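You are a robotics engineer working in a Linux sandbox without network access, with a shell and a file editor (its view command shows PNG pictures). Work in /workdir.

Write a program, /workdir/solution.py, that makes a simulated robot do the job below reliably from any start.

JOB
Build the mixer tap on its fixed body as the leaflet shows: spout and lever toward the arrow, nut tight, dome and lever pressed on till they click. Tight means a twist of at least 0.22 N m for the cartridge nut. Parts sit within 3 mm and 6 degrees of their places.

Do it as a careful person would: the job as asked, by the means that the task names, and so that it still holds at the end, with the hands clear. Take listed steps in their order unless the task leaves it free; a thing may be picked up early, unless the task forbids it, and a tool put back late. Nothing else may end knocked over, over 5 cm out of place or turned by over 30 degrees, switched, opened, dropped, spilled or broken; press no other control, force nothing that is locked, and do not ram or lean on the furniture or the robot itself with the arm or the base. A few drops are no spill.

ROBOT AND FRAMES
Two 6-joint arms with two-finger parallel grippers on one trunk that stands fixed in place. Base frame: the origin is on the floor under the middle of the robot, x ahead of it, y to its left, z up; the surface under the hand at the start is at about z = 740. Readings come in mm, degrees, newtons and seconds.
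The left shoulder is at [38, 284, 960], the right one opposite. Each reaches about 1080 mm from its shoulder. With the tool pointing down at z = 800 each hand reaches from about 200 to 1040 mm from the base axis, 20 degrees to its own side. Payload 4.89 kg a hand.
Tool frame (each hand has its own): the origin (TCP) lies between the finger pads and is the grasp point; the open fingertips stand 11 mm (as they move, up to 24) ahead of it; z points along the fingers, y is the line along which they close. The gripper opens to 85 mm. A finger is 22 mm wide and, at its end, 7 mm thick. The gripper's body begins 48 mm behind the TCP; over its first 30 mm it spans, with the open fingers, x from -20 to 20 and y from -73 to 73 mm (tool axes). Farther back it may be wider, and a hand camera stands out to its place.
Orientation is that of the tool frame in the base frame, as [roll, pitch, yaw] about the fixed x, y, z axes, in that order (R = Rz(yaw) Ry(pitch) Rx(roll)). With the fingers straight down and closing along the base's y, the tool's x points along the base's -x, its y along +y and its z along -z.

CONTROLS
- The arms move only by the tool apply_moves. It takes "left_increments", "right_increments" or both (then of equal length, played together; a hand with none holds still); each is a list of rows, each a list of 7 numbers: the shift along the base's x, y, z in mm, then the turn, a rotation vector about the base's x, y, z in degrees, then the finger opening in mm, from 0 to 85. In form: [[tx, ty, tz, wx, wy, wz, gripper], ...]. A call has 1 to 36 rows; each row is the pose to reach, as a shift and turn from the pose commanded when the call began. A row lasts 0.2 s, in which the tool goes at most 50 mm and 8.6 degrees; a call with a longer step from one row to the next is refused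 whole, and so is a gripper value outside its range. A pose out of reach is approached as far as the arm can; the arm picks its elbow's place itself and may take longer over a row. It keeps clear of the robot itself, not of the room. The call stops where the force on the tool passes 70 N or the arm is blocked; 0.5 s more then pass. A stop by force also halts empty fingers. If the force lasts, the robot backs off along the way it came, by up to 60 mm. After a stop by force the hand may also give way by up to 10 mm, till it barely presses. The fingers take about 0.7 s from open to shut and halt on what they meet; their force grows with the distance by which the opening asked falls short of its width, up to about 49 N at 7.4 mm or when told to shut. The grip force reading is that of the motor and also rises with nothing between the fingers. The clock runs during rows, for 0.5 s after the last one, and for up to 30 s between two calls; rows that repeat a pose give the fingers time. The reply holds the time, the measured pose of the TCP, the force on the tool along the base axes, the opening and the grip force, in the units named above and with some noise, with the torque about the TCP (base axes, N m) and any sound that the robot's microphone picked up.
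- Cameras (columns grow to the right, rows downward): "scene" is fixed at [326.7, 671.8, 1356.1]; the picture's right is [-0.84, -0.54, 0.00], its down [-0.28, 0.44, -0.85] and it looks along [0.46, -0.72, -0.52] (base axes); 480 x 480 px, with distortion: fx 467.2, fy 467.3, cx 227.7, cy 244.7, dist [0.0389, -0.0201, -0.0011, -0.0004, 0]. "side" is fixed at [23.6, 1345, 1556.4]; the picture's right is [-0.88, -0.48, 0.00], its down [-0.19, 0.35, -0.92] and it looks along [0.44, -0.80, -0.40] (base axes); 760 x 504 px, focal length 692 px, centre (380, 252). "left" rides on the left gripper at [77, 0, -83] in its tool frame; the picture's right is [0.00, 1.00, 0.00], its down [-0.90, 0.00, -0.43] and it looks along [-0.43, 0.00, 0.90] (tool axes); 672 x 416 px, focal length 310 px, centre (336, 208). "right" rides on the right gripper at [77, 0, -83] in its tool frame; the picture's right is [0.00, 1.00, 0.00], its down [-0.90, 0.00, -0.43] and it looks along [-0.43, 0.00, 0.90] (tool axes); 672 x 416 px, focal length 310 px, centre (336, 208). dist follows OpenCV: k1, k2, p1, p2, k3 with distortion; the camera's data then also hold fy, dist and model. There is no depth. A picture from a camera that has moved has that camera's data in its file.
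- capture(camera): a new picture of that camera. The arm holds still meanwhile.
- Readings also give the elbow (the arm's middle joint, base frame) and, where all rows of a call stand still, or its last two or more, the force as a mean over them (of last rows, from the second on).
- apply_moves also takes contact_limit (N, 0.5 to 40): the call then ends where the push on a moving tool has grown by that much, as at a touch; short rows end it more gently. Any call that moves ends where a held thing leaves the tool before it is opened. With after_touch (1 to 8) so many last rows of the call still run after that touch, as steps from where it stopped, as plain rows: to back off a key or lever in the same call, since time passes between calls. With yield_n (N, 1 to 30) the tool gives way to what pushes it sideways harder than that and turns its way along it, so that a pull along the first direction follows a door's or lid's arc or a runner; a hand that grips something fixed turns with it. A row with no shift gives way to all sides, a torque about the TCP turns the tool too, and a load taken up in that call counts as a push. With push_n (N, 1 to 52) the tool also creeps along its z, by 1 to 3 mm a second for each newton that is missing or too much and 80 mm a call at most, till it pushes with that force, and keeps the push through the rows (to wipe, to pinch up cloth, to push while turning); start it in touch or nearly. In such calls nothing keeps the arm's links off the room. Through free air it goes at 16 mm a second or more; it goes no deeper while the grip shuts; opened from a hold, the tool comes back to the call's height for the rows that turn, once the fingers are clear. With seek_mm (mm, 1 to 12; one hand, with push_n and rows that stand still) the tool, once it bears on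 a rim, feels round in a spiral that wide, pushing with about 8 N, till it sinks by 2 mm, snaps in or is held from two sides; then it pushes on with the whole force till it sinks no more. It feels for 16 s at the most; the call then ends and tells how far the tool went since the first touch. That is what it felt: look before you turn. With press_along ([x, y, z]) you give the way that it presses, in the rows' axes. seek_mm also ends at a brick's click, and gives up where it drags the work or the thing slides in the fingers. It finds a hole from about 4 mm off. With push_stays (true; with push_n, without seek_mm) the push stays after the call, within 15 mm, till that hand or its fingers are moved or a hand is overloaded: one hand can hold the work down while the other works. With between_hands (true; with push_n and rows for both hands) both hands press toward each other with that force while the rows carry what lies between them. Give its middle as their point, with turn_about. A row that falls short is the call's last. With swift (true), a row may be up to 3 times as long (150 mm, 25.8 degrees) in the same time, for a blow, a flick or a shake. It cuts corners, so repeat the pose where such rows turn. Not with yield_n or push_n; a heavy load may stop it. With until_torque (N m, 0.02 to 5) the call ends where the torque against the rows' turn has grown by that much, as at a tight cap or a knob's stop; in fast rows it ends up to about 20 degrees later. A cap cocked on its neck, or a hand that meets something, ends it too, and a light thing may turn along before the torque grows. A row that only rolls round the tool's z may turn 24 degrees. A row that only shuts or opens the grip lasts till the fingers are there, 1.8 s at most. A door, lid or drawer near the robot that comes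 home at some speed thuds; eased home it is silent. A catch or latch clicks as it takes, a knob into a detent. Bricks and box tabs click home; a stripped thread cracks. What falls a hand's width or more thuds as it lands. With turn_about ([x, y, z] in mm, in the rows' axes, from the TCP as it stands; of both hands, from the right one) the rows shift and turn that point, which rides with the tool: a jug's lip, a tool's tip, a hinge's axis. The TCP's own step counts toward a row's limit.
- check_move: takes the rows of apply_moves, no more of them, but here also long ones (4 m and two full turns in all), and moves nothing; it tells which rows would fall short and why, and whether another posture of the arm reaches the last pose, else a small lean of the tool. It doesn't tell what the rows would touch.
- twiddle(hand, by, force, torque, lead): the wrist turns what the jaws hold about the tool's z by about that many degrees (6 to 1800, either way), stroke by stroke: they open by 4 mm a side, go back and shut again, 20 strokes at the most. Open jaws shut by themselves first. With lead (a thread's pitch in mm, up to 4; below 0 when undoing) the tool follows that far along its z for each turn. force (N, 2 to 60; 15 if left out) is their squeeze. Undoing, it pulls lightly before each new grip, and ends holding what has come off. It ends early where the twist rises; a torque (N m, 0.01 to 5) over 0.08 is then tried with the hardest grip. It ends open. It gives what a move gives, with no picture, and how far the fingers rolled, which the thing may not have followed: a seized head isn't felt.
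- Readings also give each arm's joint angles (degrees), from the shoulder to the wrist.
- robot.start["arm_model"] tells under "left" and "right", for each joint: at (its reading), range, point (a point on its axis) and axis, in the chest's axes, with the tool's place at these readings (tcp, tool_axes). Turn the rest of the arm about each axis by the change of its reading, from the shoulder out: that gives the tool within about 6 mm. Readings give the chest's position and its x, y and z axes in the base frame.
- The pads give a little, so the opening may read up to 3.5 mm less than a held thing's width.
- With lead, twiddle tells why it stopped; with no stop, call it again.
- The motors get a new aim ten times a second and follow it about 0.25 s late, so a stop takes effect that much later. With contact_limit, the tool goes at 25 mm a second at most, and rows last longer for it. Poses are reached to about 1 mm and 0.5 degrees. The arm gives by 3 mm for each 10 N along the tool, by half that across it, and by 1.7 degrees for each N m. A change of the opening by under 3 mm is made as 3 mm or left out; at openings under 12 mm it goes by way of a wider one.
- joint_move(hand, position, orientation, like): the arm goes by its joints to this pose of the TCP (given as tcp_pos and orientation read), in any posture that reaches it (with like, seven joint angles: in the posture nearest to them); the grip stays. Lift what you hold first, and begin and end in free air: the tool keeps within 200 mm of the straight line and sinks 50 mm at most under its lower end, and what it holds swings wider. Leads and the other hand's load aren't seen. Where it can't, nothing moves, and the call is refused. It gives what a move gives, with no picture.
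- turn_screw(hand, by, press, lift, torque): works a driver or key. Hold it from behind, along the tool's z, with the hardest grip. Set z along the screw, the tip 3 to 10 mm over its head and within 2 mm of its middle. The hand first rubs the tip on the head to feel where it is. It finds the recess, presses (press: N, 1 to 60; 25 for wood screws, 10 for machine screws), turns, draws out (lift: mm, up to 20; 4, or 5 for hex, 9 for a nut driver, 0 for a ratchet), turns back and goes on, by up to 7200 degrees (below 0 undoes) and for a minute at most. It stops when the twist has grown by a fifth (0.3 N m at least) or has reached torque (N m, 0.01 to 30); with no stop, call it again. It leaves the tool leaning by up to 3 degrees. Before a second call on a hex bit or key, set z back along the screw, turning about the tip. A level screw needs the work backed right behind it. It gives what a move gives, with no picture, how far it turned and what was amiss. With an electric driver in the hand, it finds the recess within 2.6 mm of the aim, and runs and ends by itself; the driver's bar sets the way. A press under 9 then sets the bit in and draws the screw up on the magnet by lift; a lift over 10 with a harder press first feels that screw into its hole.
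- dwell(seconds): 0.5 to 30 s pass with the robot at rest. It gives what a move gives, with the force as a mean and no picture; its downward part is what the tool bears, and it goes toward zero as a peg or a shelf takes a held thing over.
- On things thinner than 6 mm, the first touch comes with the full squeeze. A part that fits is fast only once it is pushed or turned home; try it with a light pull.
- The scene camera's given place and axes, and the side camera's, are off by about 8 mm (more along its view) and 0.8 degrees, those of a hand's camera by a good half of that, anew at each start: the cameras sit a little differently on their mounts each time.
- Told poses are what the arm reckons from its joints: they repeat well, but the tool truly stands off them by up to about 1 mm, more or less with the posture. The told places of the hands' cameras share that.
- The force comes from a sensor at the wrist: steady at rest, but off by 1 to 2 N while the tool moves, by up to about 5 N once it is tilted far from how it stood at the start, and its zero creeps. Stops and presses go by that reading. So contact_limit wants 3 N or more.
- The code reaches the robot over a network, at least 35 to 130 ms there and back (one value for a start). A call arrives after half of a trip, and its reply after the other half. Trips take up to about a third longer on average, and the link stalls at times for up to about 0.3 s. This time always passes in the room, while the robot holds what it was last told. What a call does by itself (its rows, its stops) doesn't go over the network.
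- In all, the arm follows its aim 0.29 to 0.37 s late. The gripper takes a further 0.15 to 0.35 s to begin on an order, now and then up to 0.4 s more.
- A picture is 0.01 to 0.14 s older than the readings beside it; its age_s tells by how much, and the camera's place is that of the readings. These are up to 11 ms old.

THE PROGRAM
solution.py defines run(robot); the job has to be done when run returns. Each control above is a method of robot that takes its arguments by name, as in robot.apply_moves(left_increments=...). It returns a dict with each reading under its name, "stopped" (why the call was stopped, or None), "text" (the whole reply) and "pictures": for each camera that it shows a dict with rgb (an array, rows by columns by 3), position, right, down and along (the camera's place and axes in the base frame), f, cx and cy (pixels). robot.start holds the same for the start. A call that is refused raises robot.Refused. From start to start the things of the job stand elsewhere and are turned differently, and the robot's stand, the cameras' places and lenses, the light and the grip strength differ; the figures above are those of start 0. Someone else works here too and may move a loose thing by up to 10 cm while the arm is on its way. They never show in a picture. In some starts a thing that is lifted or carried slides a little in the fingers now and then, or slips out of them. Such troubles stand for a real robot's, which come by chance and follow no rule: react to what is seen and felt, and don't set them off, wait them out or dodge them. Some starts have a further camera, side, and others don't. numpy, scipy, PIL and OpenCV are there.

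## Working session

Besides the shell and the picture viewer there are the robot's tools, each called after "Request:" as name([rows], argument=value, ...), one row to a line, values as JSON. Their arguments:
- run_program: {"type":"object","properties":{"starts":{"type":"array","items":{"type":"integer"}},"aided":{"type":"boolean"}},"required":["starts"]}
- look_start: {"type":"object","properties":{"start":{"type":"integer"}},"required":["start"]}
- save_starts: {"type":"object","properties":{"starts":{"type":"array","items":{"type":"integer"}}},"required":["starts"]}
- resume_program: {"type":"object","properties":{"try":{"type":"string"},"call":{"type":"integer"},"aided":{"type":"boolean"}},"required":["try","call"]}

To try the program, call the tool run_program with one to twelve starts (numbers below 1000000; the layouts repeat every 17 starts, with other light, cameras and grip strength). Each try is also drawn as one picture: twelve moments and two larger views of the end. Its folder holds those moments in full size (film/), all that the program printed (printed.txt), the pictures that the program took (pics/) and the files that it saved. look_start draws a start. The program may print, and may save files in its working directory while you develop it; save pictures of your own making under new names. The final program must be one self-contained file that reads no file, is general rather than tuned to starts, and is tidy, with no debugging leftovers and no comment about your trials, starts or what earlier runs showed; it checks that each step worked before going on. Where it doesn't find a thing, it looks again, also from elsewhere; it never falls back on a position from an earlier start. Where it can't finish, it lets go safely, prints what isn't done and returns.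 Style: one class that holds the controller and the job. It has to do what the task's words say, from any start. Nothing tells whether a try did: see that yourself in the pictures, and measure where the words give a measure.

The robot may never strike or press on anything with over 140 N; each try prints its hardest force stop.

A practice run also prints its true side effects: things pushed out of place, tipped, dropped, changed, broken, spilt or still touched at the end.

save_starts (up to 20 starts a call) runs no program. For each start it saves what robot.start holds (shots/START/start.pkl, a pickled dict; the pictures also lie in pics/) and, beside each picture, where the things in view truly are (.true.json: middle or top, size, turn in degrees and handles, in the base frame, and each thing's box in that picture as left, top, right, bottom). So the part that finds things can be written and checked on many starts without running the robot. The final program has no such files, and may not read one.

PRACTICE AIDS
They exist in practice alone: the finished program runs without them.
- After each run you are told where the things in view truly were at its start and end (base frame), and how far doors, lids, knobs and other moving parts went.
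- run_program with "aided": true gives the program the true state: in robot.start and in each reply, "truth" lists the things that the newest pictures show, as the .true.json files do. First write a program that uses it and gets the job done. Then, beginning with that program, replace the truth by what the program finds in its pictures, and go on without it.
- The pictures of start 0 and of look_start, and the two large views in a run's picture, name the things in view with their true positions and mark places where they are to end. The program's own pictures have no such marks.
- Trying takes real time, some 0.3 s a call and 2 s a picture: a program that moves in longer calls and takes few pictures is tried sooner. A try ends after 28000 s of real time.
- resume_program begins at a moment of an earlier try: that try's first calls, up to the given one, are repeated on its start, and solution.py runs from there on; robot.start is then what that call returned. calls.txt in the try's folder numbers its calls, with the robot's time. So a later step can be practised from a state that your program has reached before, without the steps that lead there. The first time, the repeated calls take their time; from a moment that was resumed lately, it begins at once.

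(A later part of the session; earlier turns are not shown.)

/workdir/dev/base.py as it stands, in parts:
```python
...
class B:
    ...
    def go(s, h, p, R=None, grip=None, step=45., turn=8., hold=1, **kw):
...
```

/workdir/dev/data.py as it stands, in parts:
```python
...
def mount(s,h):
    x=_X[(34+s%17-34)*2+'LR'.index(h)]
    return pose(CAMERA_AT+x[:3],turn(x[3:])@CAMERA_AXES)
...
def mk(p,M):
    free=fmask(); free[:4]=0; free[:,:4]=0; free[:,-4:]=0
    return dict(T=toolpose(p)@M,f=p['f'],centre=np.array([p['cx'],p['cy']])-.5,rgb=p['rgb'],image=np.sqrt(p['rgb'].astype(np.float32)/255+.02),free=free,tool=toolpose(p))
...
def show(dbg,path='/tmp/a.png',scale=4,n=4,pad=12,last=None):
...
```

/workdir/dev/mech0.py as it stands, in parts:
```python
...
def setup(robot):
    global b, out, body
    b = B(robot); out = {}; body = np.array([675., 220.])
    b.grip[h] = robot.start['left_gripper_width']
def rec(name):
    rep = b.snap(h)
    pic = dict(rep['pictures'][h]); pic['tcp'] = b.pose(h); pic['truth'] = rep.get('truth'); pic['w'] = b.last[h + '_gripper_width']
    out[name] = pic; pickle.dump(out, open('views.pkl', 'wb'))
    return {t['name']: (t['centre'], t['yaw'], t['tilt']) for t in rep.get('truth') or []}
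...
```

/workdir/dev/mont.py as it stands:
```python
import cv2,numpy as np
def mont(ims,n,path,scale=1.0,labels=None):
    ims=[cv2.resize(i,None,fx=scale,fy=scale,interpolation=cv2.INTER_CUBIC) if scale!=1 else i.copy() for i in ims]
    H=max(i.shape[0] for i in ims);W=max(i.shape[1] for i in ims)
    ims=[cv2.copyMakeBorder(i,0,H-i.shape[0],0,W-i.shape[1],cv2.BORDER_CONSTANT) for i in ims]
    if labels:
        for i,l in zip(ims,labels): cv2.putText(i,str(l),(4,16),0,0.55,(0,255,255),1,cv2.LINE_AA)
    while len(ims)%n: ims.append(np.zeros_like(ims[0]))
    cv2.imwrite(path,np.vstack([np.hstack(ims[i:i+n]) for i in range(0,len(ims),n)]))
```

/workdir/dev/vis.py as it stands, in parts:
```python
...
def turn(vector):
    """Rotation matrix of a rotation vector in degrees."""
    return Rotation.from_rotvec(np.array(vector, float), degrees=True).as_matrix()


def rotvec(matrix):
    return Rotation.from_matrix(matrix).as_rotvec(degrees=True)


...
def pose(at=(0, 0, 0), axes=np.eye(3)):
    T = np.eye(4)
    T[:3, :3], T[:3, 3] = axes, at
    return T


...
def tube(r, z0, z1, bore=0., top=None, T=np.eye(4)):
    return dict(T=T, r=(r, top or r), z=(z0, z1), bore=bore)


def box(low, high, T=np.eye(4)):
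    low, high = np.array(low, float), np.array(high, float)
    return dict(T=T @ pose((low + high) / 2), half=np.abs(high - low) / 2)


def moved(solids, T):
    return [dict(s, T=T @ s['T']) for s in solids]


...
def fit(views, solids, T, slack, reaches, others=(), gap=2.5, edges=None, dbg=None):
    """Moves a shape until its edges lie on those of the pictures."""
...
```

View /tmp/a.png

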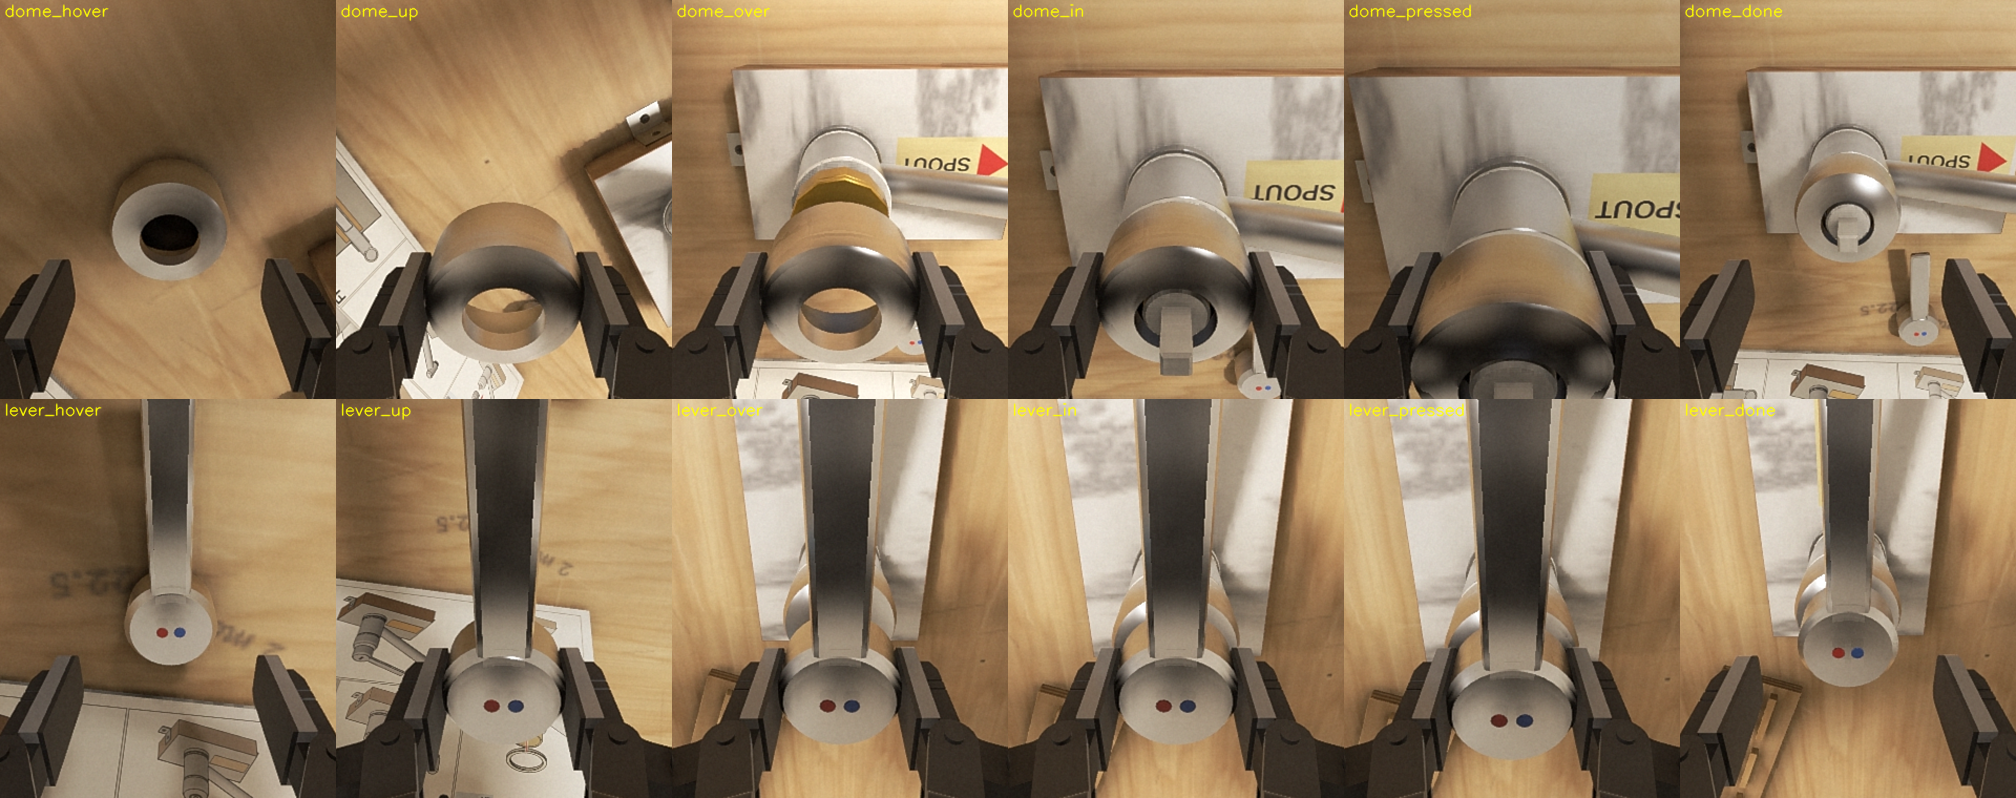

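```bash
cd /workdir/dev; cat > shapes.py <<'E'
from vis import *
def tip(width):
    return np.sqrt(57.5 ** 2 - (width / 2 - 5.7) ** 2) - 33.2
def fingers(width):
    t, out = tip(width), []
    for s in (1, -1):
        out.append(box((-11, s * width / 2, t - 37.5), (11, s * (width / 2 + 7), t)))
    return out
def rod(r, a, b):
    d = np.subtract(b, a)
    return tube(r, 0, np.linalg.norm(d), T=pose(a, turn(Y * np.degrees(np.arctan2(d[0], d[2])))))
SH = {
 'body': [tube(21, 0, 66), tube(20.3, 66, 80, 18, 20)],
 'base ring': [tube(28.5, 0, 8, 21.5)],
 'slip ring': [tube(26.5, 0, 4, 21.5)],
 'spout': [tube(26.5, 0, 50, 21.5), rod(11, (26, 0, 20), (165, 0, 79)), tube(13.5, 57, 92, T=pose((172, 0, 0)))],
 'cartridge': [tube(17.5, 0, 38), tube(11, 38, 51), box((-4.5, -4.5, 51), (4.5, 4.5, 70)), box((17, -2.5, 25), (20.5, 2.5, 35))],
 'nut': [tube(23.8, 0, 16, 11.3)],
 'dome': [tube(27.5, 0, 20, 13), tube(27.5, 20, 28, 13, 14)],
 'lever': [tube(22, 0, 20), tube(22, 20, 24, top=19), box((0, -8, -6), (92, 8, 0), pose((19, 0, 25), turn(-8.7 * Y))), tube(2.7, 24, 24.1, T=pose((0, 4, 0))), tube(2.7, 24, 24.1, T=pose((0, -4, 0)))],
}
E
cat > close.py <<'E'
from data import *
from shapes import *
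V={}
for r in ('009','010','011','012','013'):
    for k,p in pickle.load(open(f'../runs/{r}_start35/views.pkl','rb')).items():
        v=mk(p,mount(1,'L')); v['free'][4:-4,4:-4]=255; v['solids']=moved(fingers(p['w']),v['tool']); v['w']=p['w']; v['tcp']=pose(*p['tcp']); V[k]=v
def P(x,y,z,yaw=0): return pose((x,y,z),turn(Z*yaw))
def rigid(keys,ref):
    "views in which the part rides with the tool, carried to the tool pose of ref"
    out=[]
    for k in keys:
        G=V[ref]['tool']@np.linalg.inv(V[k]['tool']); out.append(dict(V[k],T=G@V[k]['T'],solids=V[ref]['solids']))
    return out
CASES={
 'body':(['body0','body1'],[],P(675,220,778)),
 'base ring':(['base_hover'],['base_shut','base_up','base_over'],P(571,41,761)),
 'slip ring':(['slip_hover'],['slip_shut','slip_up','slip_over'],P(541,-39,761)),
 'spout':(['spout_hover'],['spout_shut','spout_up','spout_over'],P(508.6,325.8,740,3)),
 'cartridge':(['c0','c1','c2','cart_done'][:3],[],P(675,220,841,180)),
 'nut':(['nut_hover'],['nut_shut','nut_up','nut_over'],P(786,-84,740)),
 'dome':(['dome_hover'],['dome_shut','dome_up','dome_over'],P(793,89,740)),
 'lever':(['lever_hover'],['lever_shut','lever_up','lever_over'],P(870.8,294.6,740,186)),
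}
if __name__=='__main__':
    import sys
    ims=[]
    for name in sys.argv[1:]:
        a,b,T=CASES[name]; views=[V[k] for k in a]+(rigid(b[1:],b[0]) if b else []); dbg=[]
        T2,q,n=fit(views,SH[name],T,[3,3,1,1,1,2],(5,3,2,1.5),dbg=dbg,gap=1.5)
        print(name,T2[:3,3]-T[:3,3],rotvec(T2[:3,:3]@T[:3,:3].T),round(q,2),n); ims+=show(dbg,None,3,pad=8)
    mont([i[-560:] for i in ims],3 if len(ims)<7 else 4,'/tmp/a.png')
E
python close.py body 'base ring' 'slip ring' nut
```

```text
body [ 0.55  0.15 -1.87] [-0.1 -0.  -0. ] 0.54 858
base ring [ 0.42 -1.06  0.73] [-1.02  0.17 -0.  ] 0.52 956
slip ring [ 0.5   0.35 -0.31] [ 1.54  0.22 -0.01] 0.57 916
nut [-0.27 -0.48  0.16] [-0.03  1.13 -0.  ] 0.57 684
```

View /tmp/a.png

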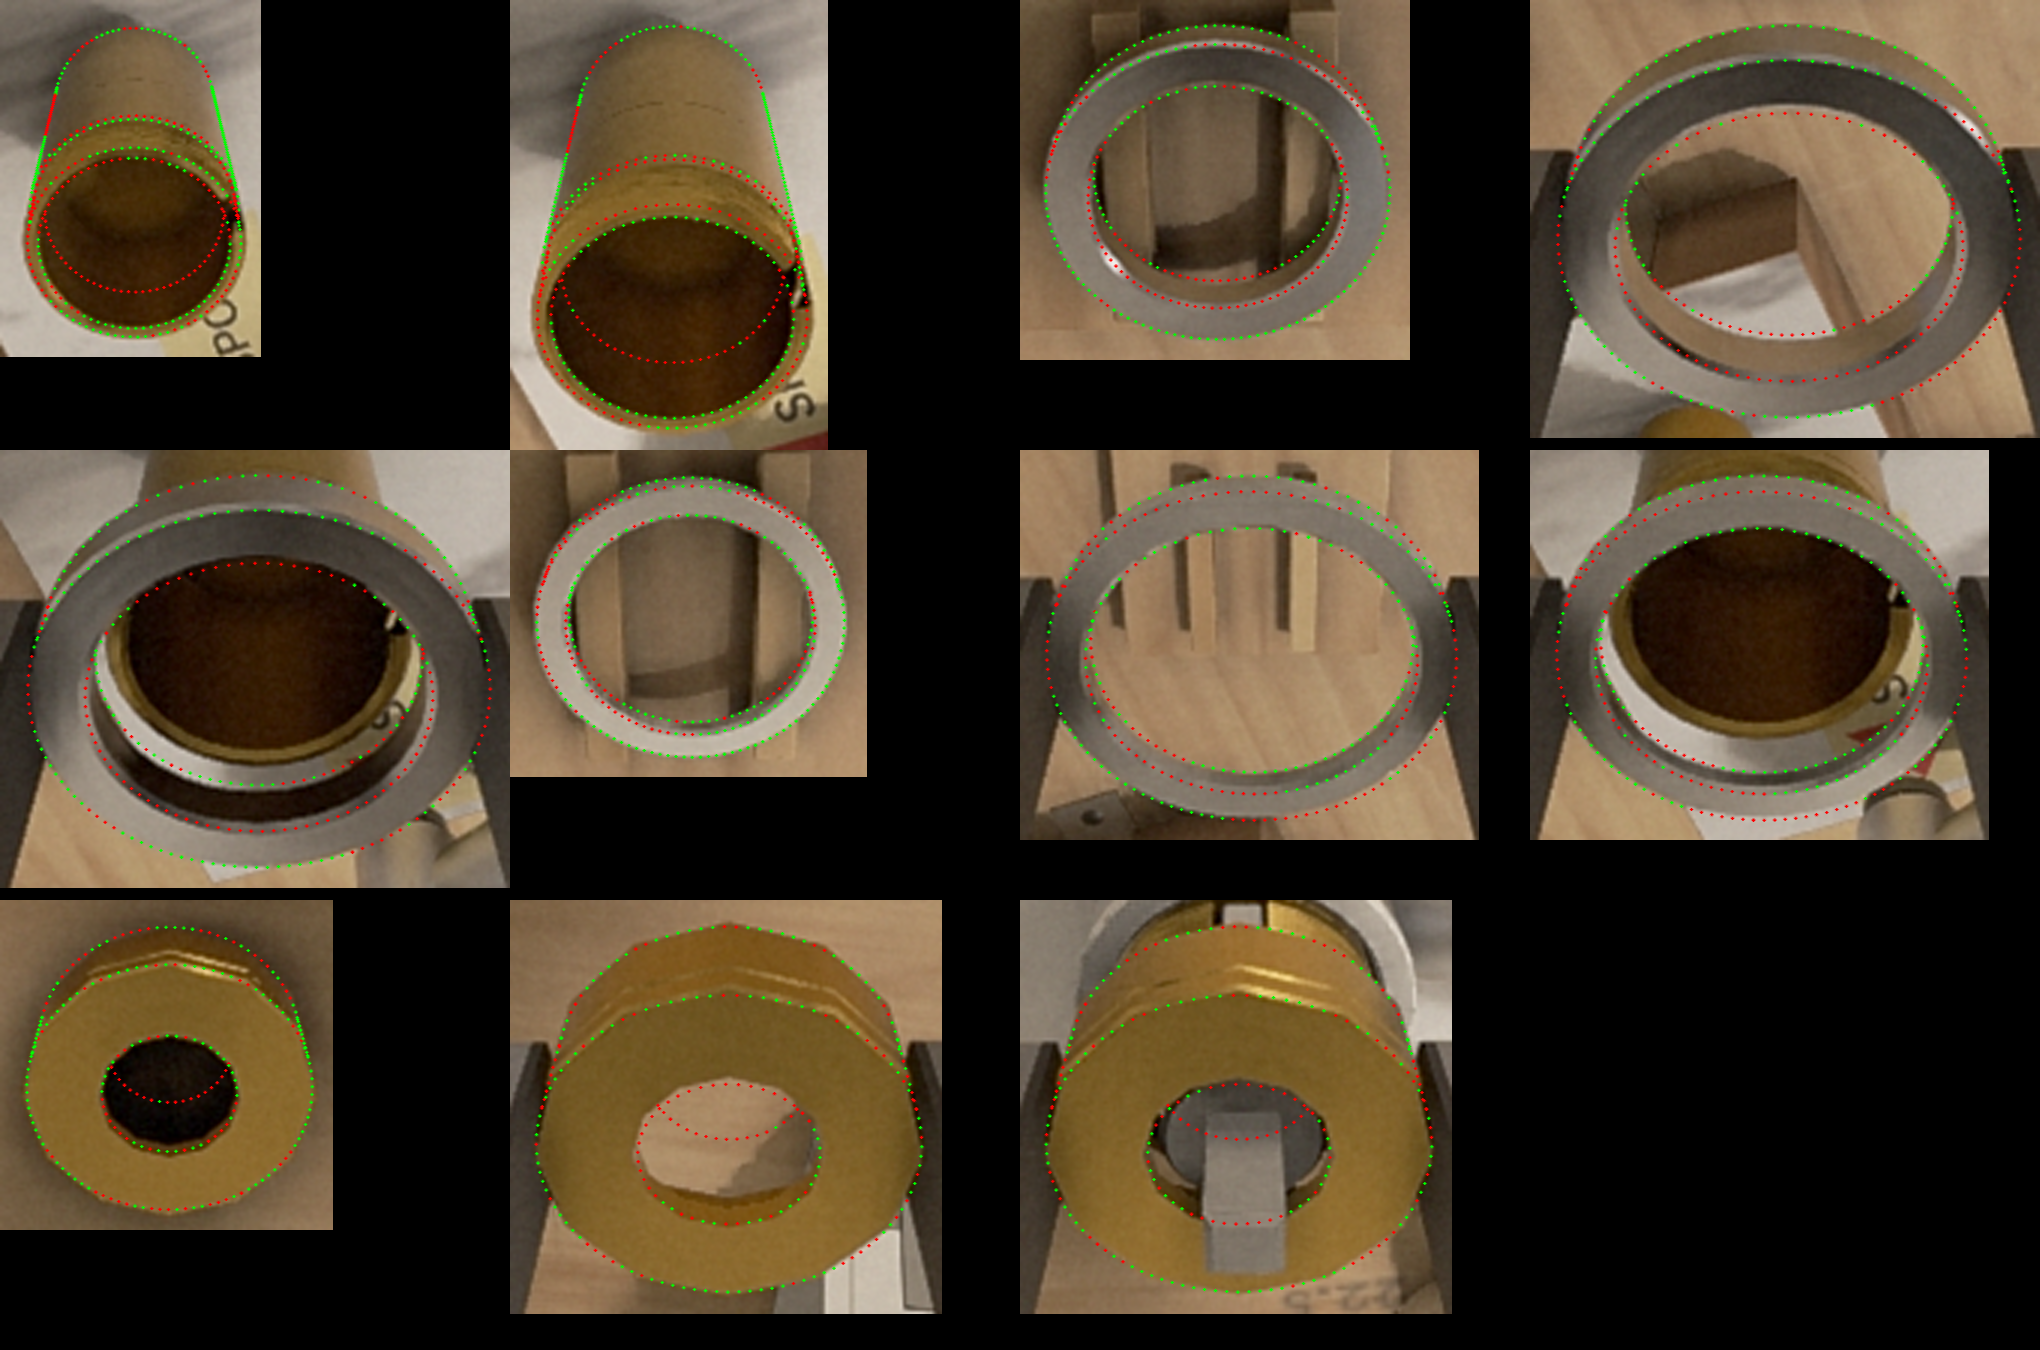

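```bash
cd /workdir; for r in 009 010 012 013; do python - <<E
import pickle
v=pickle.load(open('runs/${r}_start35/views.pkl','rb'))
caps=[l.split()[0] for l in open('runs/${r}_start35/calls.txt') if 'capture' in l][-len(v):]
print([(k,c) for k,c in zip(v,caps) if k.endswith('over')])
E
done
cat > dev/mech1.py <<'E'
def run(robot):
    setup(robot)
    p0, R = b.pose(h); w = robot.start['left_gripper_width']
    b.grip[h] = w - 4 if robot.start['left_grasp_force'] < 45 else 0
    z0 = p0[2]; depth = 14
    if abs(w - 56) < .5: z0 -= 30; depth = 16
    for ax in (0, 1):
        for d in (0.8, -0.8, 1.4, -1.4, 2.2, -2.2):
            t = body + R[:2, ax] * d
            b.go(h, [*t, z0 + 2], R); b.go(h, [*t, z0], R); log = []
            for k in range(3):
                b.go(h, [*t, z0 - depth], R, step=3, contact_limit=6)
                p = b.pose(h)[0]; log.append((round(p[2] - z0, 1), np.round((p[:2] - body) @ R[:2, :2], 1).tolist(), np.round(np.array(b.last['left_force']) @ R, 1).tolist()))
                if not b.last['stopped']: break
            print(ax, d, str(log).replace('np.float64', ''))
            b.go(h, [*b.pose(h)[0][:2], z0 + 2], R, step=5)
        rec(f'after{ax}')
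E
cat dev/base.py dev/mech0.py dev/mech1.py > solution.py
```

```text
[('base_hover', '8'), ('base_over', '17'), ('slip_hover', '25'), ('slip_over', '34')]
[('spout_hover', '41'), ('spout_over', '50'), ('slip2_hover', '58'), ('slip2_over', '67'), ('cart_hover', '75'), ('cart_over', '84')]
[('nut_hover', '118'), ('nut_over', '127')]
[('dome_hover', '138'), ('dome_over', '147'), ('lever_hover', '161'), ('lever_over', '170')]
```

Request:
resume_program(try="013_start35", call=33)

```text
start 35: the program ran to its end; ended at 125 s after 64 calls; force stops 0; side effects: mt slip0 is still touched; picture: runs/014_start35/film.png
truly, at the start (base frame, mm): base ring middle [571.0, 41.0, 765.0], turned -111.0 degrees; slip ring middle [541.0, -39.0, 763.0], turned -111.0 degrees; slip ring middle [511.0, -118.0, 763.0], turned -111.0 degrees; swivel spout middle [588.0, 330.0, 787.0], turned -177.0 degrees; tap cartridge middle [693.0, 64.0, 775.0], turned 72.0 degrees; cartridge nut middle [786.0, -84.0, 748.0], turned -174.0 degrees; dome cover middle [793.0, 89.0, 754.0], turned 25.0 degrees; tap lever middle [827.0, 290.0, 759.0], turned 6.0 degrees; ring rest middle [541.0, -39.0, 750.0], turned -111.0 degrees
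truly, at the end (base frame, mm): base ring middle [675.0, 220.0, 782.0], turned -110.0 degrees; slip ring middle [678.0, 220.0, 872.0], turned -111.0 degrees; slip ring middle [511.0, -118.0, 763.0], turned -111.0 degrees; swivel spout middle [588.0, 330.0, 787.0], turned -177.0 degrees; tap cartridge middle [693.0, 64.0, 775.0], turned 72.0 degrees; cartridge nut middle [786.0, -84.0, 748.0], turned -174.0 degrees; dome cover middle [793.0, 89.0, 754.0], turned 25.0 degrees; tap lever middle [827.0, 290.0, 759.0], turned 6.0 degrees; ring rest middle [541.0, -39.0, 750.0], turned -111.0 degrees; mixer tap leaflet middle [1022.0, 173.0, 873.0], turned -92.0 degrees; spout peg middle [710.0, 550.0, 775.0], turned -90.0 degrees
0 0.8 [((-14.0), [1.0, -0.1], [-0.5, -0.4, -0.4])]
0 -0.8 [((-5.2), [-0.5, -0.0], [-0.2, -0.6, -0.4]), ((-6.4), [-0.9, 0.4], [0.2, -1.1, -0.5]), ((-7.5), [-0.7, 0.1], [-0.1, -0.7, -1.0])]
0 1.4 [((-14.9), [1.2, 0.2], [-0.4, -0.1, -1.1])]
0 -1.4 [((-6.3), [-1.1, -0.3], [0.1, 0.6, -0.3]), ((-6.4), [-1.2, -0.3], [-0.0, 0.0, -0.4]), ((-8.1), [-0.8, -0.1], [0.2, -0.6, -0.0])]
0 2.2 [((-12.0), [1.6, 0.2], [-0.2, -1.0, -1.5]), ((-12.2), [1.6, 0.0], [-3.4, 0.7, -5.5])]
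0 -2.2 [((-7.9), [-2.9, 0.0], [-0.2, -0.6, -0.5]), ((-8.3), [-2.8, -0.0], [-0.3, -0.8, -1.1]), ((-8.4), [-2.8, -0.0], [-0.5, -0.9, -0.7])]
1 0.8 [((-10.4), [0.1, 0.4], [0.1, -0.3, -0.2]), ((-13.1), [0.7, 0.2], [2.3, -2.0, -2.3])]
1 -0.8 [((-13.8), [0.7, -0.3], [1.1, 0.4, -0.8])]
1 1.4 [((-9.6), [-0.3, 0.4], [-0.1, -0.4, -0.1]), ((-11.3), [0.3, 0.2], [-0.6, -2.3, -5.2])]
1 -1.4 [((-11.0), [0.2, -0.5], [-0.5, -0.7, -0.8]), ((-12.8), [0.8, -0.7], [1.8, 3.6, -2.4])]
1 2.2 [((-10.7), [0.8, 0.7], [0.4, -0.4, -0.2]), ((-11.7), [0.8, 0.4], [0.2, -1.2, -0.7]), ((-12.2), [0.8, 0.5], [3.3, -4.7, -2.5])]
1 -2.2 [((-5.9), [-0.8, -2.7], [0.0, 0.1, -0.5]), ((-6.3), [-0.6, -2.7], [-0.4, -0.1, 0.1]), ((-7.5), [-0.1, -2.7], [0.3, -0.0, -0.7])]
```

Request:
resume_program(try="013_start35", call=49)

```text
start 35: the program ran to its end; ended at 138 s after 65 calls; force stops 0; side effects: mt spout is still touched; picture: runs/015_start35/film.png
truly, at the start (base frame, mm): base ring middle [571.0, 41.0, 765.0], turned -111.0 degrees; slip ring middle [541.0, -39.0, 763.0], turned -111.0 degrees; slip ring middle [511.0, -118.0, 763.0], turned -111.0 degrees; swivel spout middle [588.0, 330.0, 787.0], turned -177.0 degrees; tap cartridge middle [693.0, 64.0, 775.0], turned 72.0 degrees; cartridge nut middle [786.0, -84.0, 748.0], turned -174.0 degrees; dome cover middle [793.0, 89.0, 754.0], turned 25.0 degrees; tap lever middle [827.0, 290.0, 759.0], turned 6.0 degrees; ring rest middle [541.0, -39.0, 750.0], turned -111.0 degrees
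truly, at the end (base frame, mm): base ring middle [675.0, 220.0, 782.0], turned -110.0 degrees; slip ring middle [675.0, 220.0, 788.0], turned -110.0 degrees; slip ring middle [511.0, -118.0, 763.0], turned -111.0 degrees; swivel spout middle [676.0, 297.0, 862.0], turned -90.0 degrees; tap cartridge middle [693.0, 64.0, 775.0], turned 72.0 degrees; cartridge nut middle [786.0, -84.0, 748.0], turned -174.0 degrees; dome cover middle [793.0, 89.0, 754.0], turned 25.0 degrees; tap lever middle [827.0, 290.0, 759.0], turned 6.0 degrees; ring rest middle [541.0, -39.0, 750.0], turned -111.0 degrees; mixer tap leaflet middle [1022.0, 173.0, 873.0], turned -92.0 degrees; spout peg middle [710.0, 550.0, 775.0], turned -90.0 degrees
0 0.8 [((-12.2), [0.5, -0.2], [-1.4, -1.0, 3.1]), ((-12.6), [0.6, 0.0], [-2.2, -2.5, 1.9])]
0 -0.8 [((-13.7), [-0.8, 0.5], [0.3, -1.3, 2.8])]
0 1.4 [((-13.3), [0.5, -0.2], [-3.6, -1.9, 1.5])]
0 -1.4 [((-14.4), [-0.9, -0.1], [0.2, 0.2, 2.5])]
0 2.2 [((-4.4), [2.2, -0.3], [0.3, -0.2, 1.3]), ((-4.4), [2.3, -0.3], [0.3, -0.2, 1.3]), ((-4.4), [2.5, -0.4], [0.5, -0.3, 1.1])]
0 -2.2 [((-13.8), [-3.3, -0.4], [-2.4, -0.0, 1.4])]
1 0.8 [((1.6), [0.4, 0.7], [0.2, -0.1, 2.5]), ((2.0), [0.5, 0.9], [-0.1, -0.5, 1.7]), ((1.8), [0.7, 1.0], [0.1, -0.9, 2.1])]
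1 -0.8 [((2.6), [-0.1, -0.6], [0.5, 1.2, 1.2]), ((2.6), [-0.2, -0.6], [0.0, -0.0, 1.9]), ((2.6), [-0.1, -0.6], [-0.1, -0.1, 2.4])]
1 1.4 [((1.8), [0.4, 1.1], [1.9, -3.2, 1.4]), ((1.8), [0.6, 1.0], [2.1, -3.9, 1.3]), ((1.8), [0.7, 1.0], [2.1, -3.6, 1.2])]
1 -1.4 [((2.8), [0.0, -1.5], [-0.0, 2.4, -0.1]), ((2.7), [-0.1, -1.3], [0.8, 1.4, 1.2]), ((2.8), [-0.2, -1.5], [0.1, 0.8, 1.7])]
1 2.2 [((2.0), [0.4, 0.9], [1.8, -3.2, 1.5]), ((2.2), [0.7, 1.6], [1.4, -3.8, 1.1]), ((2.3), [0.4, 1.3], [1.9, -2.8, 1.6])]
1 -2.2 [((2.5), [-0.8, -0.7], [-0.3, 2.5, -0.2]), ((3.1), [0.3, -1.5], [-0.8, 1.1, 1.0]), ((3.1), [0.2, -1.3], [0.0, 0.2, 2.5])]
```

Request:
resume_program(try="013_start35", call=83)

```text
start 35: the program ran to its end; ended at 190 s after 69 calls; force stops 0; side effects: mt cartridge is still touched; picture: runs/016_start35/film.png
truly, at the start (base frame, mm): base ring middle [571.0, 41.0, 765.0], turned -111.0 degrees; slip ring middle [541.0, -39.0, 763.0], turned -111.0 degrees; slip ring middle [511.0, -118.0, 763.0], turned -111.0 degrees; swivel spout middle [588.0, 330.0, 787.0], turned -177.0 degrees; tap cartridge middle [693.0, 64.0, 775.0], turned 72.0 degrees; cartridge nut middle [786.0, -84.0, 748.0], turned -174.0 degrees; dome cover middle [793.0, 89.0, 754.0], turned 25.0 degrees; tap lever middle [827.0, 290.0, 759.0], turned 6.0 degrees; ring rest middle [541.0, -39.0, 750.0], turned -111.0 degrees
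truly, at the end (base frame, mm): base ring middle [675.0, 220.0, 782.0], turned -110.0 degrees; slip ring middle [675.0, 219.0, 788.0], turned -110.0 degrees; slip ring middle [675.0, 220.0, 842.0], turned -111.0 degrees; swivel spout middle [675.0, 300.0, 835.0], turned -90.0 degrees; tap cartridge middle [671.0, 219.0, 900.0], turned -90.0 degrees; cartridge nut middle [786.0, -84.0, 748.0], turned -174.0 degrees; dome cover middle [793.0, 89.0, 754.0], turned 25.0 degrees; tap lever middle [827.0, 290.0, 759.0], turned 6.0 degrees; ring rest middle [541.0, -39.0, 750.0], turned -111.0 degrees; mixer tap leaflet middle [1022.0, 173.0, 873.0], turned -92.0 degrees; spout peg middle [710.0, 550.0, 775.0], turned -90.0 degrees
0 0.8 [((-6.8), [0.2, -0.3], [0.2, 0.3, 0.4]), ((-13.1), [0.5, 0.4], [-4.0, 0.1, -1.6])]
0 -0.8 [((-7.5), [0.3, 0.0], [0.7, 0.2, 1.0]), ((-12.9), [-0.3, -0.1], [2.8, 0.0, -1.2])]
0 1.4 [((-14.5), [0.7, -0.4], [-1.0, 0.2, -0.6])]
0 -1.4 [((-6.8), [-0.4, -0.1], [0.7, 0.3, 0.5]), ((-6.7), [-0.5, 0.4], [0.6, 0.4, 0.0]), ((-6.3), [-0.8, 0.2], [0.8, 0.4, 0.1])]
0 2.2 [((-6.7), [1.1, 0.3], [-1.8, -0.9, 0.6]), ((-12.4), [1.9, 0.0], [-5.8, 0.6, -2.2])]
0 -2.2 [((-5.1), [-2.3, 0.1], [0.1, 0.3, -1.5]), ((-5.1), [-2.2, 0.1], [0.1, 0.1, -1.5]), ((-5.2), [-1.8, -0.0], [0.5, 0.3, -1.5])]
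1 0.8 [((-6.4), [0.4, 0.1], [0.4, 0.0, -0.6]), ((-6.1), [0.2, 0.6], [0.6, 0.1, -1.2]), ((-6.2), [0.3, 0.5], [0.4, 0.2, -1.1])]
1 -0.8 [((-6.9), [0.4, -0.7], [1.2, 0.4, -0.7]), ((-7.1), [0.9, -0.5], [1.8, 1.6, 0.7]), ((-7.1), [0.9, -0.4], [1.6, 1.1, -0.9])]
1 1.4 [((-6.1), [0.6, 1.1], [0.0, -0.4, -0.6]), ((-5.8), [0.4, 0.9], [0.3, -0.1, -1.0]), ((-5.8), [0.1, 0.9], [0.3, 0.4, 0.1])]
1 -1.4 [((-5.3), [-0.6, -0.6], [-0.3, 0.8, -1.2]), ((-5.4), [-0.3, -0.8], [0.3, 0.6, -1.2]), ((-5.3), [-0.5, -1.1], [0.1, 0.9, -1.1])]
1 2.2 [((-5.7), [0.9, 1.6], [-0.2, -1.8, -0.7]), ((-5.7), [0.5, 1.8], [-0.3, -0.7, -0.2]), ((-5.9), [1.0, 1.3], [-0.1, -0.3, -0.4])]
1 -2.2 [((-4.8), [-0.5, -2.4], [0.1, 0.4, -1.0]), ((-4.8), [-1.0, -2.3], [0.2, 0.9, -0.9]), ((-4.8), [-0.7, -2.5], [-0.0, 0.8, -0.8])]
```

Request:
resume_program(try="013_start35", call=126)

```text
start 35: the program ran to its end; ended at 254 s after 74 calls; force stops 1, the hardest at 79 N; side effects: mt nut is still touched; picture: runs/017_start35/film.png
truly, at the start (base frame, mm): base ring middle [571.0, 41.0, 765.0], turned -111.0 degrees; slip ring middle [541.0, -39.0, 763.0], turned -111.0 degrees; slip ring middle [511.0, -118.0, 763.0], turned -111.0 degrees; swivel spout middle [588.0, 330.0, 787.0], turned -177.0 degrees; tap cartridge middle [693.0, 64.0, 775.0], turned 72.0 degrees; cartridge nut middle [786.0, -84.0, 748.0], turned -174.0 degrees; dome cover middle [793.0, 89.0, 754.0], turned 25.0 degrees; tap lever middle [827.0, 290.0, 759.0], turned 6.0 degrees; ring rest middle [541.0, -39.0, 750.0], turned -111.0 degrees
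truly, at the end (base frame, mm): base ring middle [675.0, 220.0, 782.0], turned -110.0 degrees; slip ring middle [675.0, 219.0, 788.0], turned -110.0 degrees; slip ring middle [675.0, 220.0, 842.0], turned -111.0 degrees; swivel spout middle [675.0, 300.0, 835.0], turned -90.0 degrees; tap cartridge middle [674.0, 219.0, 857.0], turned -90.0 degrees; cartridge nut middle [675.0, 217.0, 874.0], turned 179.0 degrees; dome cover middle [793.0, 89.0, 754.0], turned 25.0 degrees; tap lever middle [827.0, 290.0, 759.0], turned 6.0 degrees; ring rest middle [541.0, -39.0, 750.0], turned -111.0 degrees; mixer tap leaflet middle [1022.0, 173.0, 873.0], turned -92.0 degrees; spout peg middle [710.0, 550.0, 775.0], turned -90.0 degrees
0 0.8 [((-8.0), [0.1, 0.1], [-0.6, 0.2, -1.3]), ((-8.0), [0.2, 0.1], [-0.9, -0.1, -1.4]), ((-8.0), [0.2, 0.1], [-0.7, 0.0, -1.3])]
0 -0.8 [((-8.0), [-0.0, -0.1], [-0.6, -0.1, -1.2]), ((-8.0), [-0.0, -0.1], [-0.1, -0.1, -1.6]), ((-8.0), [-0.0, -0.1], [-0.5, -0.3, -1.5])]
0 1.4 [((-7.6), [0.6, -0.0], [-1.3, 0.1, -0.6]), ((-7.7), [0.6, -0.0], [-0.9, -0.1, -0.6]), ((-7.7), [0.6, -0.1], [-1.0, 0.2, -1.1])]
0 -1.4 [((-0.5), [-0.9, 0.1], [-0.7, 0.0, 0.2]), ((-2.1), [-0.7, 0.2], [-0.6, 0.4, 0.1]), ((-2.2), [-0.7, 0.1], [-0.4, 0.0, 0.0])]
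0 2.2 [((-8.3), [1.3, 0.1], [-0.9, 0.2, -1.5]), ((-8.4), [1.3, -0.0], [-1.1, -0.1, -1.7]), ((-8.4), [1.4, -0.0], [-0.9, 0.1, -1.4])]
0 -2.2 [((-0.8), [-1.8, 0.3], [-0.4, 0.0, -0.3]), ((-1.3), [-2.1, -0.2], [-0.4, -0.2, -0.2]), ((-2.1), [-2.6, -0.1], [-0.5, -0.3, -0.2])]
1 0.8 [((-3.2), [0.2, 0.7], [0.1, -0.2, -0.1]), ((-3.6), [0.5, 0.6], [0.6, -0.7, -0.1]), ((-3.8), [0.8, 0.2], [0.4, -0.9, -0.6])]
1 -0.8 [((-3.0), [0.6, -0.8], [-0.4, 0.0, 0.4]), ((-8.8), [0.7, -0.1], [0.3, 2.3, 1.2]), ((-8.8), [0.7, -0.2], [0.5, 1.0, -0.9])]
1 1.4 [((-3.0), [0.0, 1.1], [-0.0, -3.1, 0.8]), ((-4.7), [-0.3, 1.1], [-0.4, -1.6, -0.6]), ((-4.9), [-0.4, 0.9], [-0.1, -1.4, -0.7])]
1 -1.4 [((-8.9), [0.4, -0.2], [-0.1, 0.7, -1.1]), ((-8.9), [0.4, -0.2], [-0.6, 1.1, -0.9]), ((-8.9), [0.4, -0.2], [-0.4, 0.8, -1.0])]
1 2.2 [((-5.3), [0.2, 0.5], [-0.4, -1.7, 0.6]), ((-9.2), [0.3, -0.2], [-0.9, -1.7, 2.5]), ((-9.2), [0.2, 0.2], [-0.4, -1.1, -0.4])]
1 -2.2 [((-3.2), [-0.1, -1.7], [-0.4, 2.9, 1.3]), ((-4.9), [0.1, -1.5], [-0.2, 0.9, -1.0]), ((-5.2), [0.1, -1.4], [-0.6, 1.6, -0.4])]
```

Request:
resume_program(try="013_start35", call=169)

```text
start 35: the program crashed; ended at 350 s after 1 calls; force stops 2, the hardest at 87 N; side effects: mt cartridge is still touched; picture: runs/018_start35/film.png
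truly, at the start (base frame, mm): base ring middle [571.0, 41.0, 765.0], turned -111.0 degrees; slip ring middle [541.0, -39.0, 763.0], turned -111.0 degrees; slip ring middle [511.0, -118.0, 763.0], turned -111.0 degrees; swivel spout middle [588.0, 330.0, 787.0], turned -177.0 degrees; tap cartridge middle [693.0, 64.0, 775.0], turned 72.0 degrees; cartridge nut middle [786.0, -84.0, 748.0], turned -174.0 degrees; dome cover middle [793.0, 89.0, 754.0], turned 25.0 degrees; tap lever middle [827.0, 290.0, 759.0], turned 6.0 degrees; ring rest middle [541.0, -39.0, 750.0], turned -111.0 degrees
truly, at the end (base frame, mm): base ring middle [675.0, 220.0, 782.0], turned -110.0 degrees; slip ring middle [675.0, 219.0, 788.0], turned -110.0 degrees; slip ring middle [675.0, 220.0, 842.0], turned -107.0 degrees; swivel spout middle [675.0, 300.0, 835.0], turned -90.0 degrees; tap cartridge middle [674.0, 220.0, 857.0], turned -90.0 degrees; cartridge nut middle [675.0, 220.0, 856.0], turned -172.0 degrees; dome cover middle [675.0, 220.0, 860.0], turned -31.0 degrees; tap lever middle [825.0, 304.0, 759.0], turned 6.0 degrees; mixer tap leaflet middle [1022.0, 173.0, 873.0], turned -92.0 degrees; spout peg middle [710.0, 550.0, 775.0], turned -90.0 degrees; ring rest middle [541.0, -39.0, 750.0], turned -111.0 degrees
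Traceback (most recent call last):
  File "solution.py", line 72, in run
    b.go(h, [*t, z0 + 2], R); b.go(h, [*t, z0], R); log = []
    ~~~~^^^^^^^^^^^^^^^^^^^^
  File "solution.py", line 27, in go
    s.last = s.r.apply_moves(**{h + '_increments': [[float(v) for v in r] for r in rows]}, **kw)
             ~~~~~~~~~~~~~~~^^^^^^^^^^^^^^^^^^^^^^^^^^^^^^^^^^^^^^^^^^^^^^^^^^^^^^^^^^^^^^^^^^^^
Refused: -4.0 is not a number from 0 to 85
```

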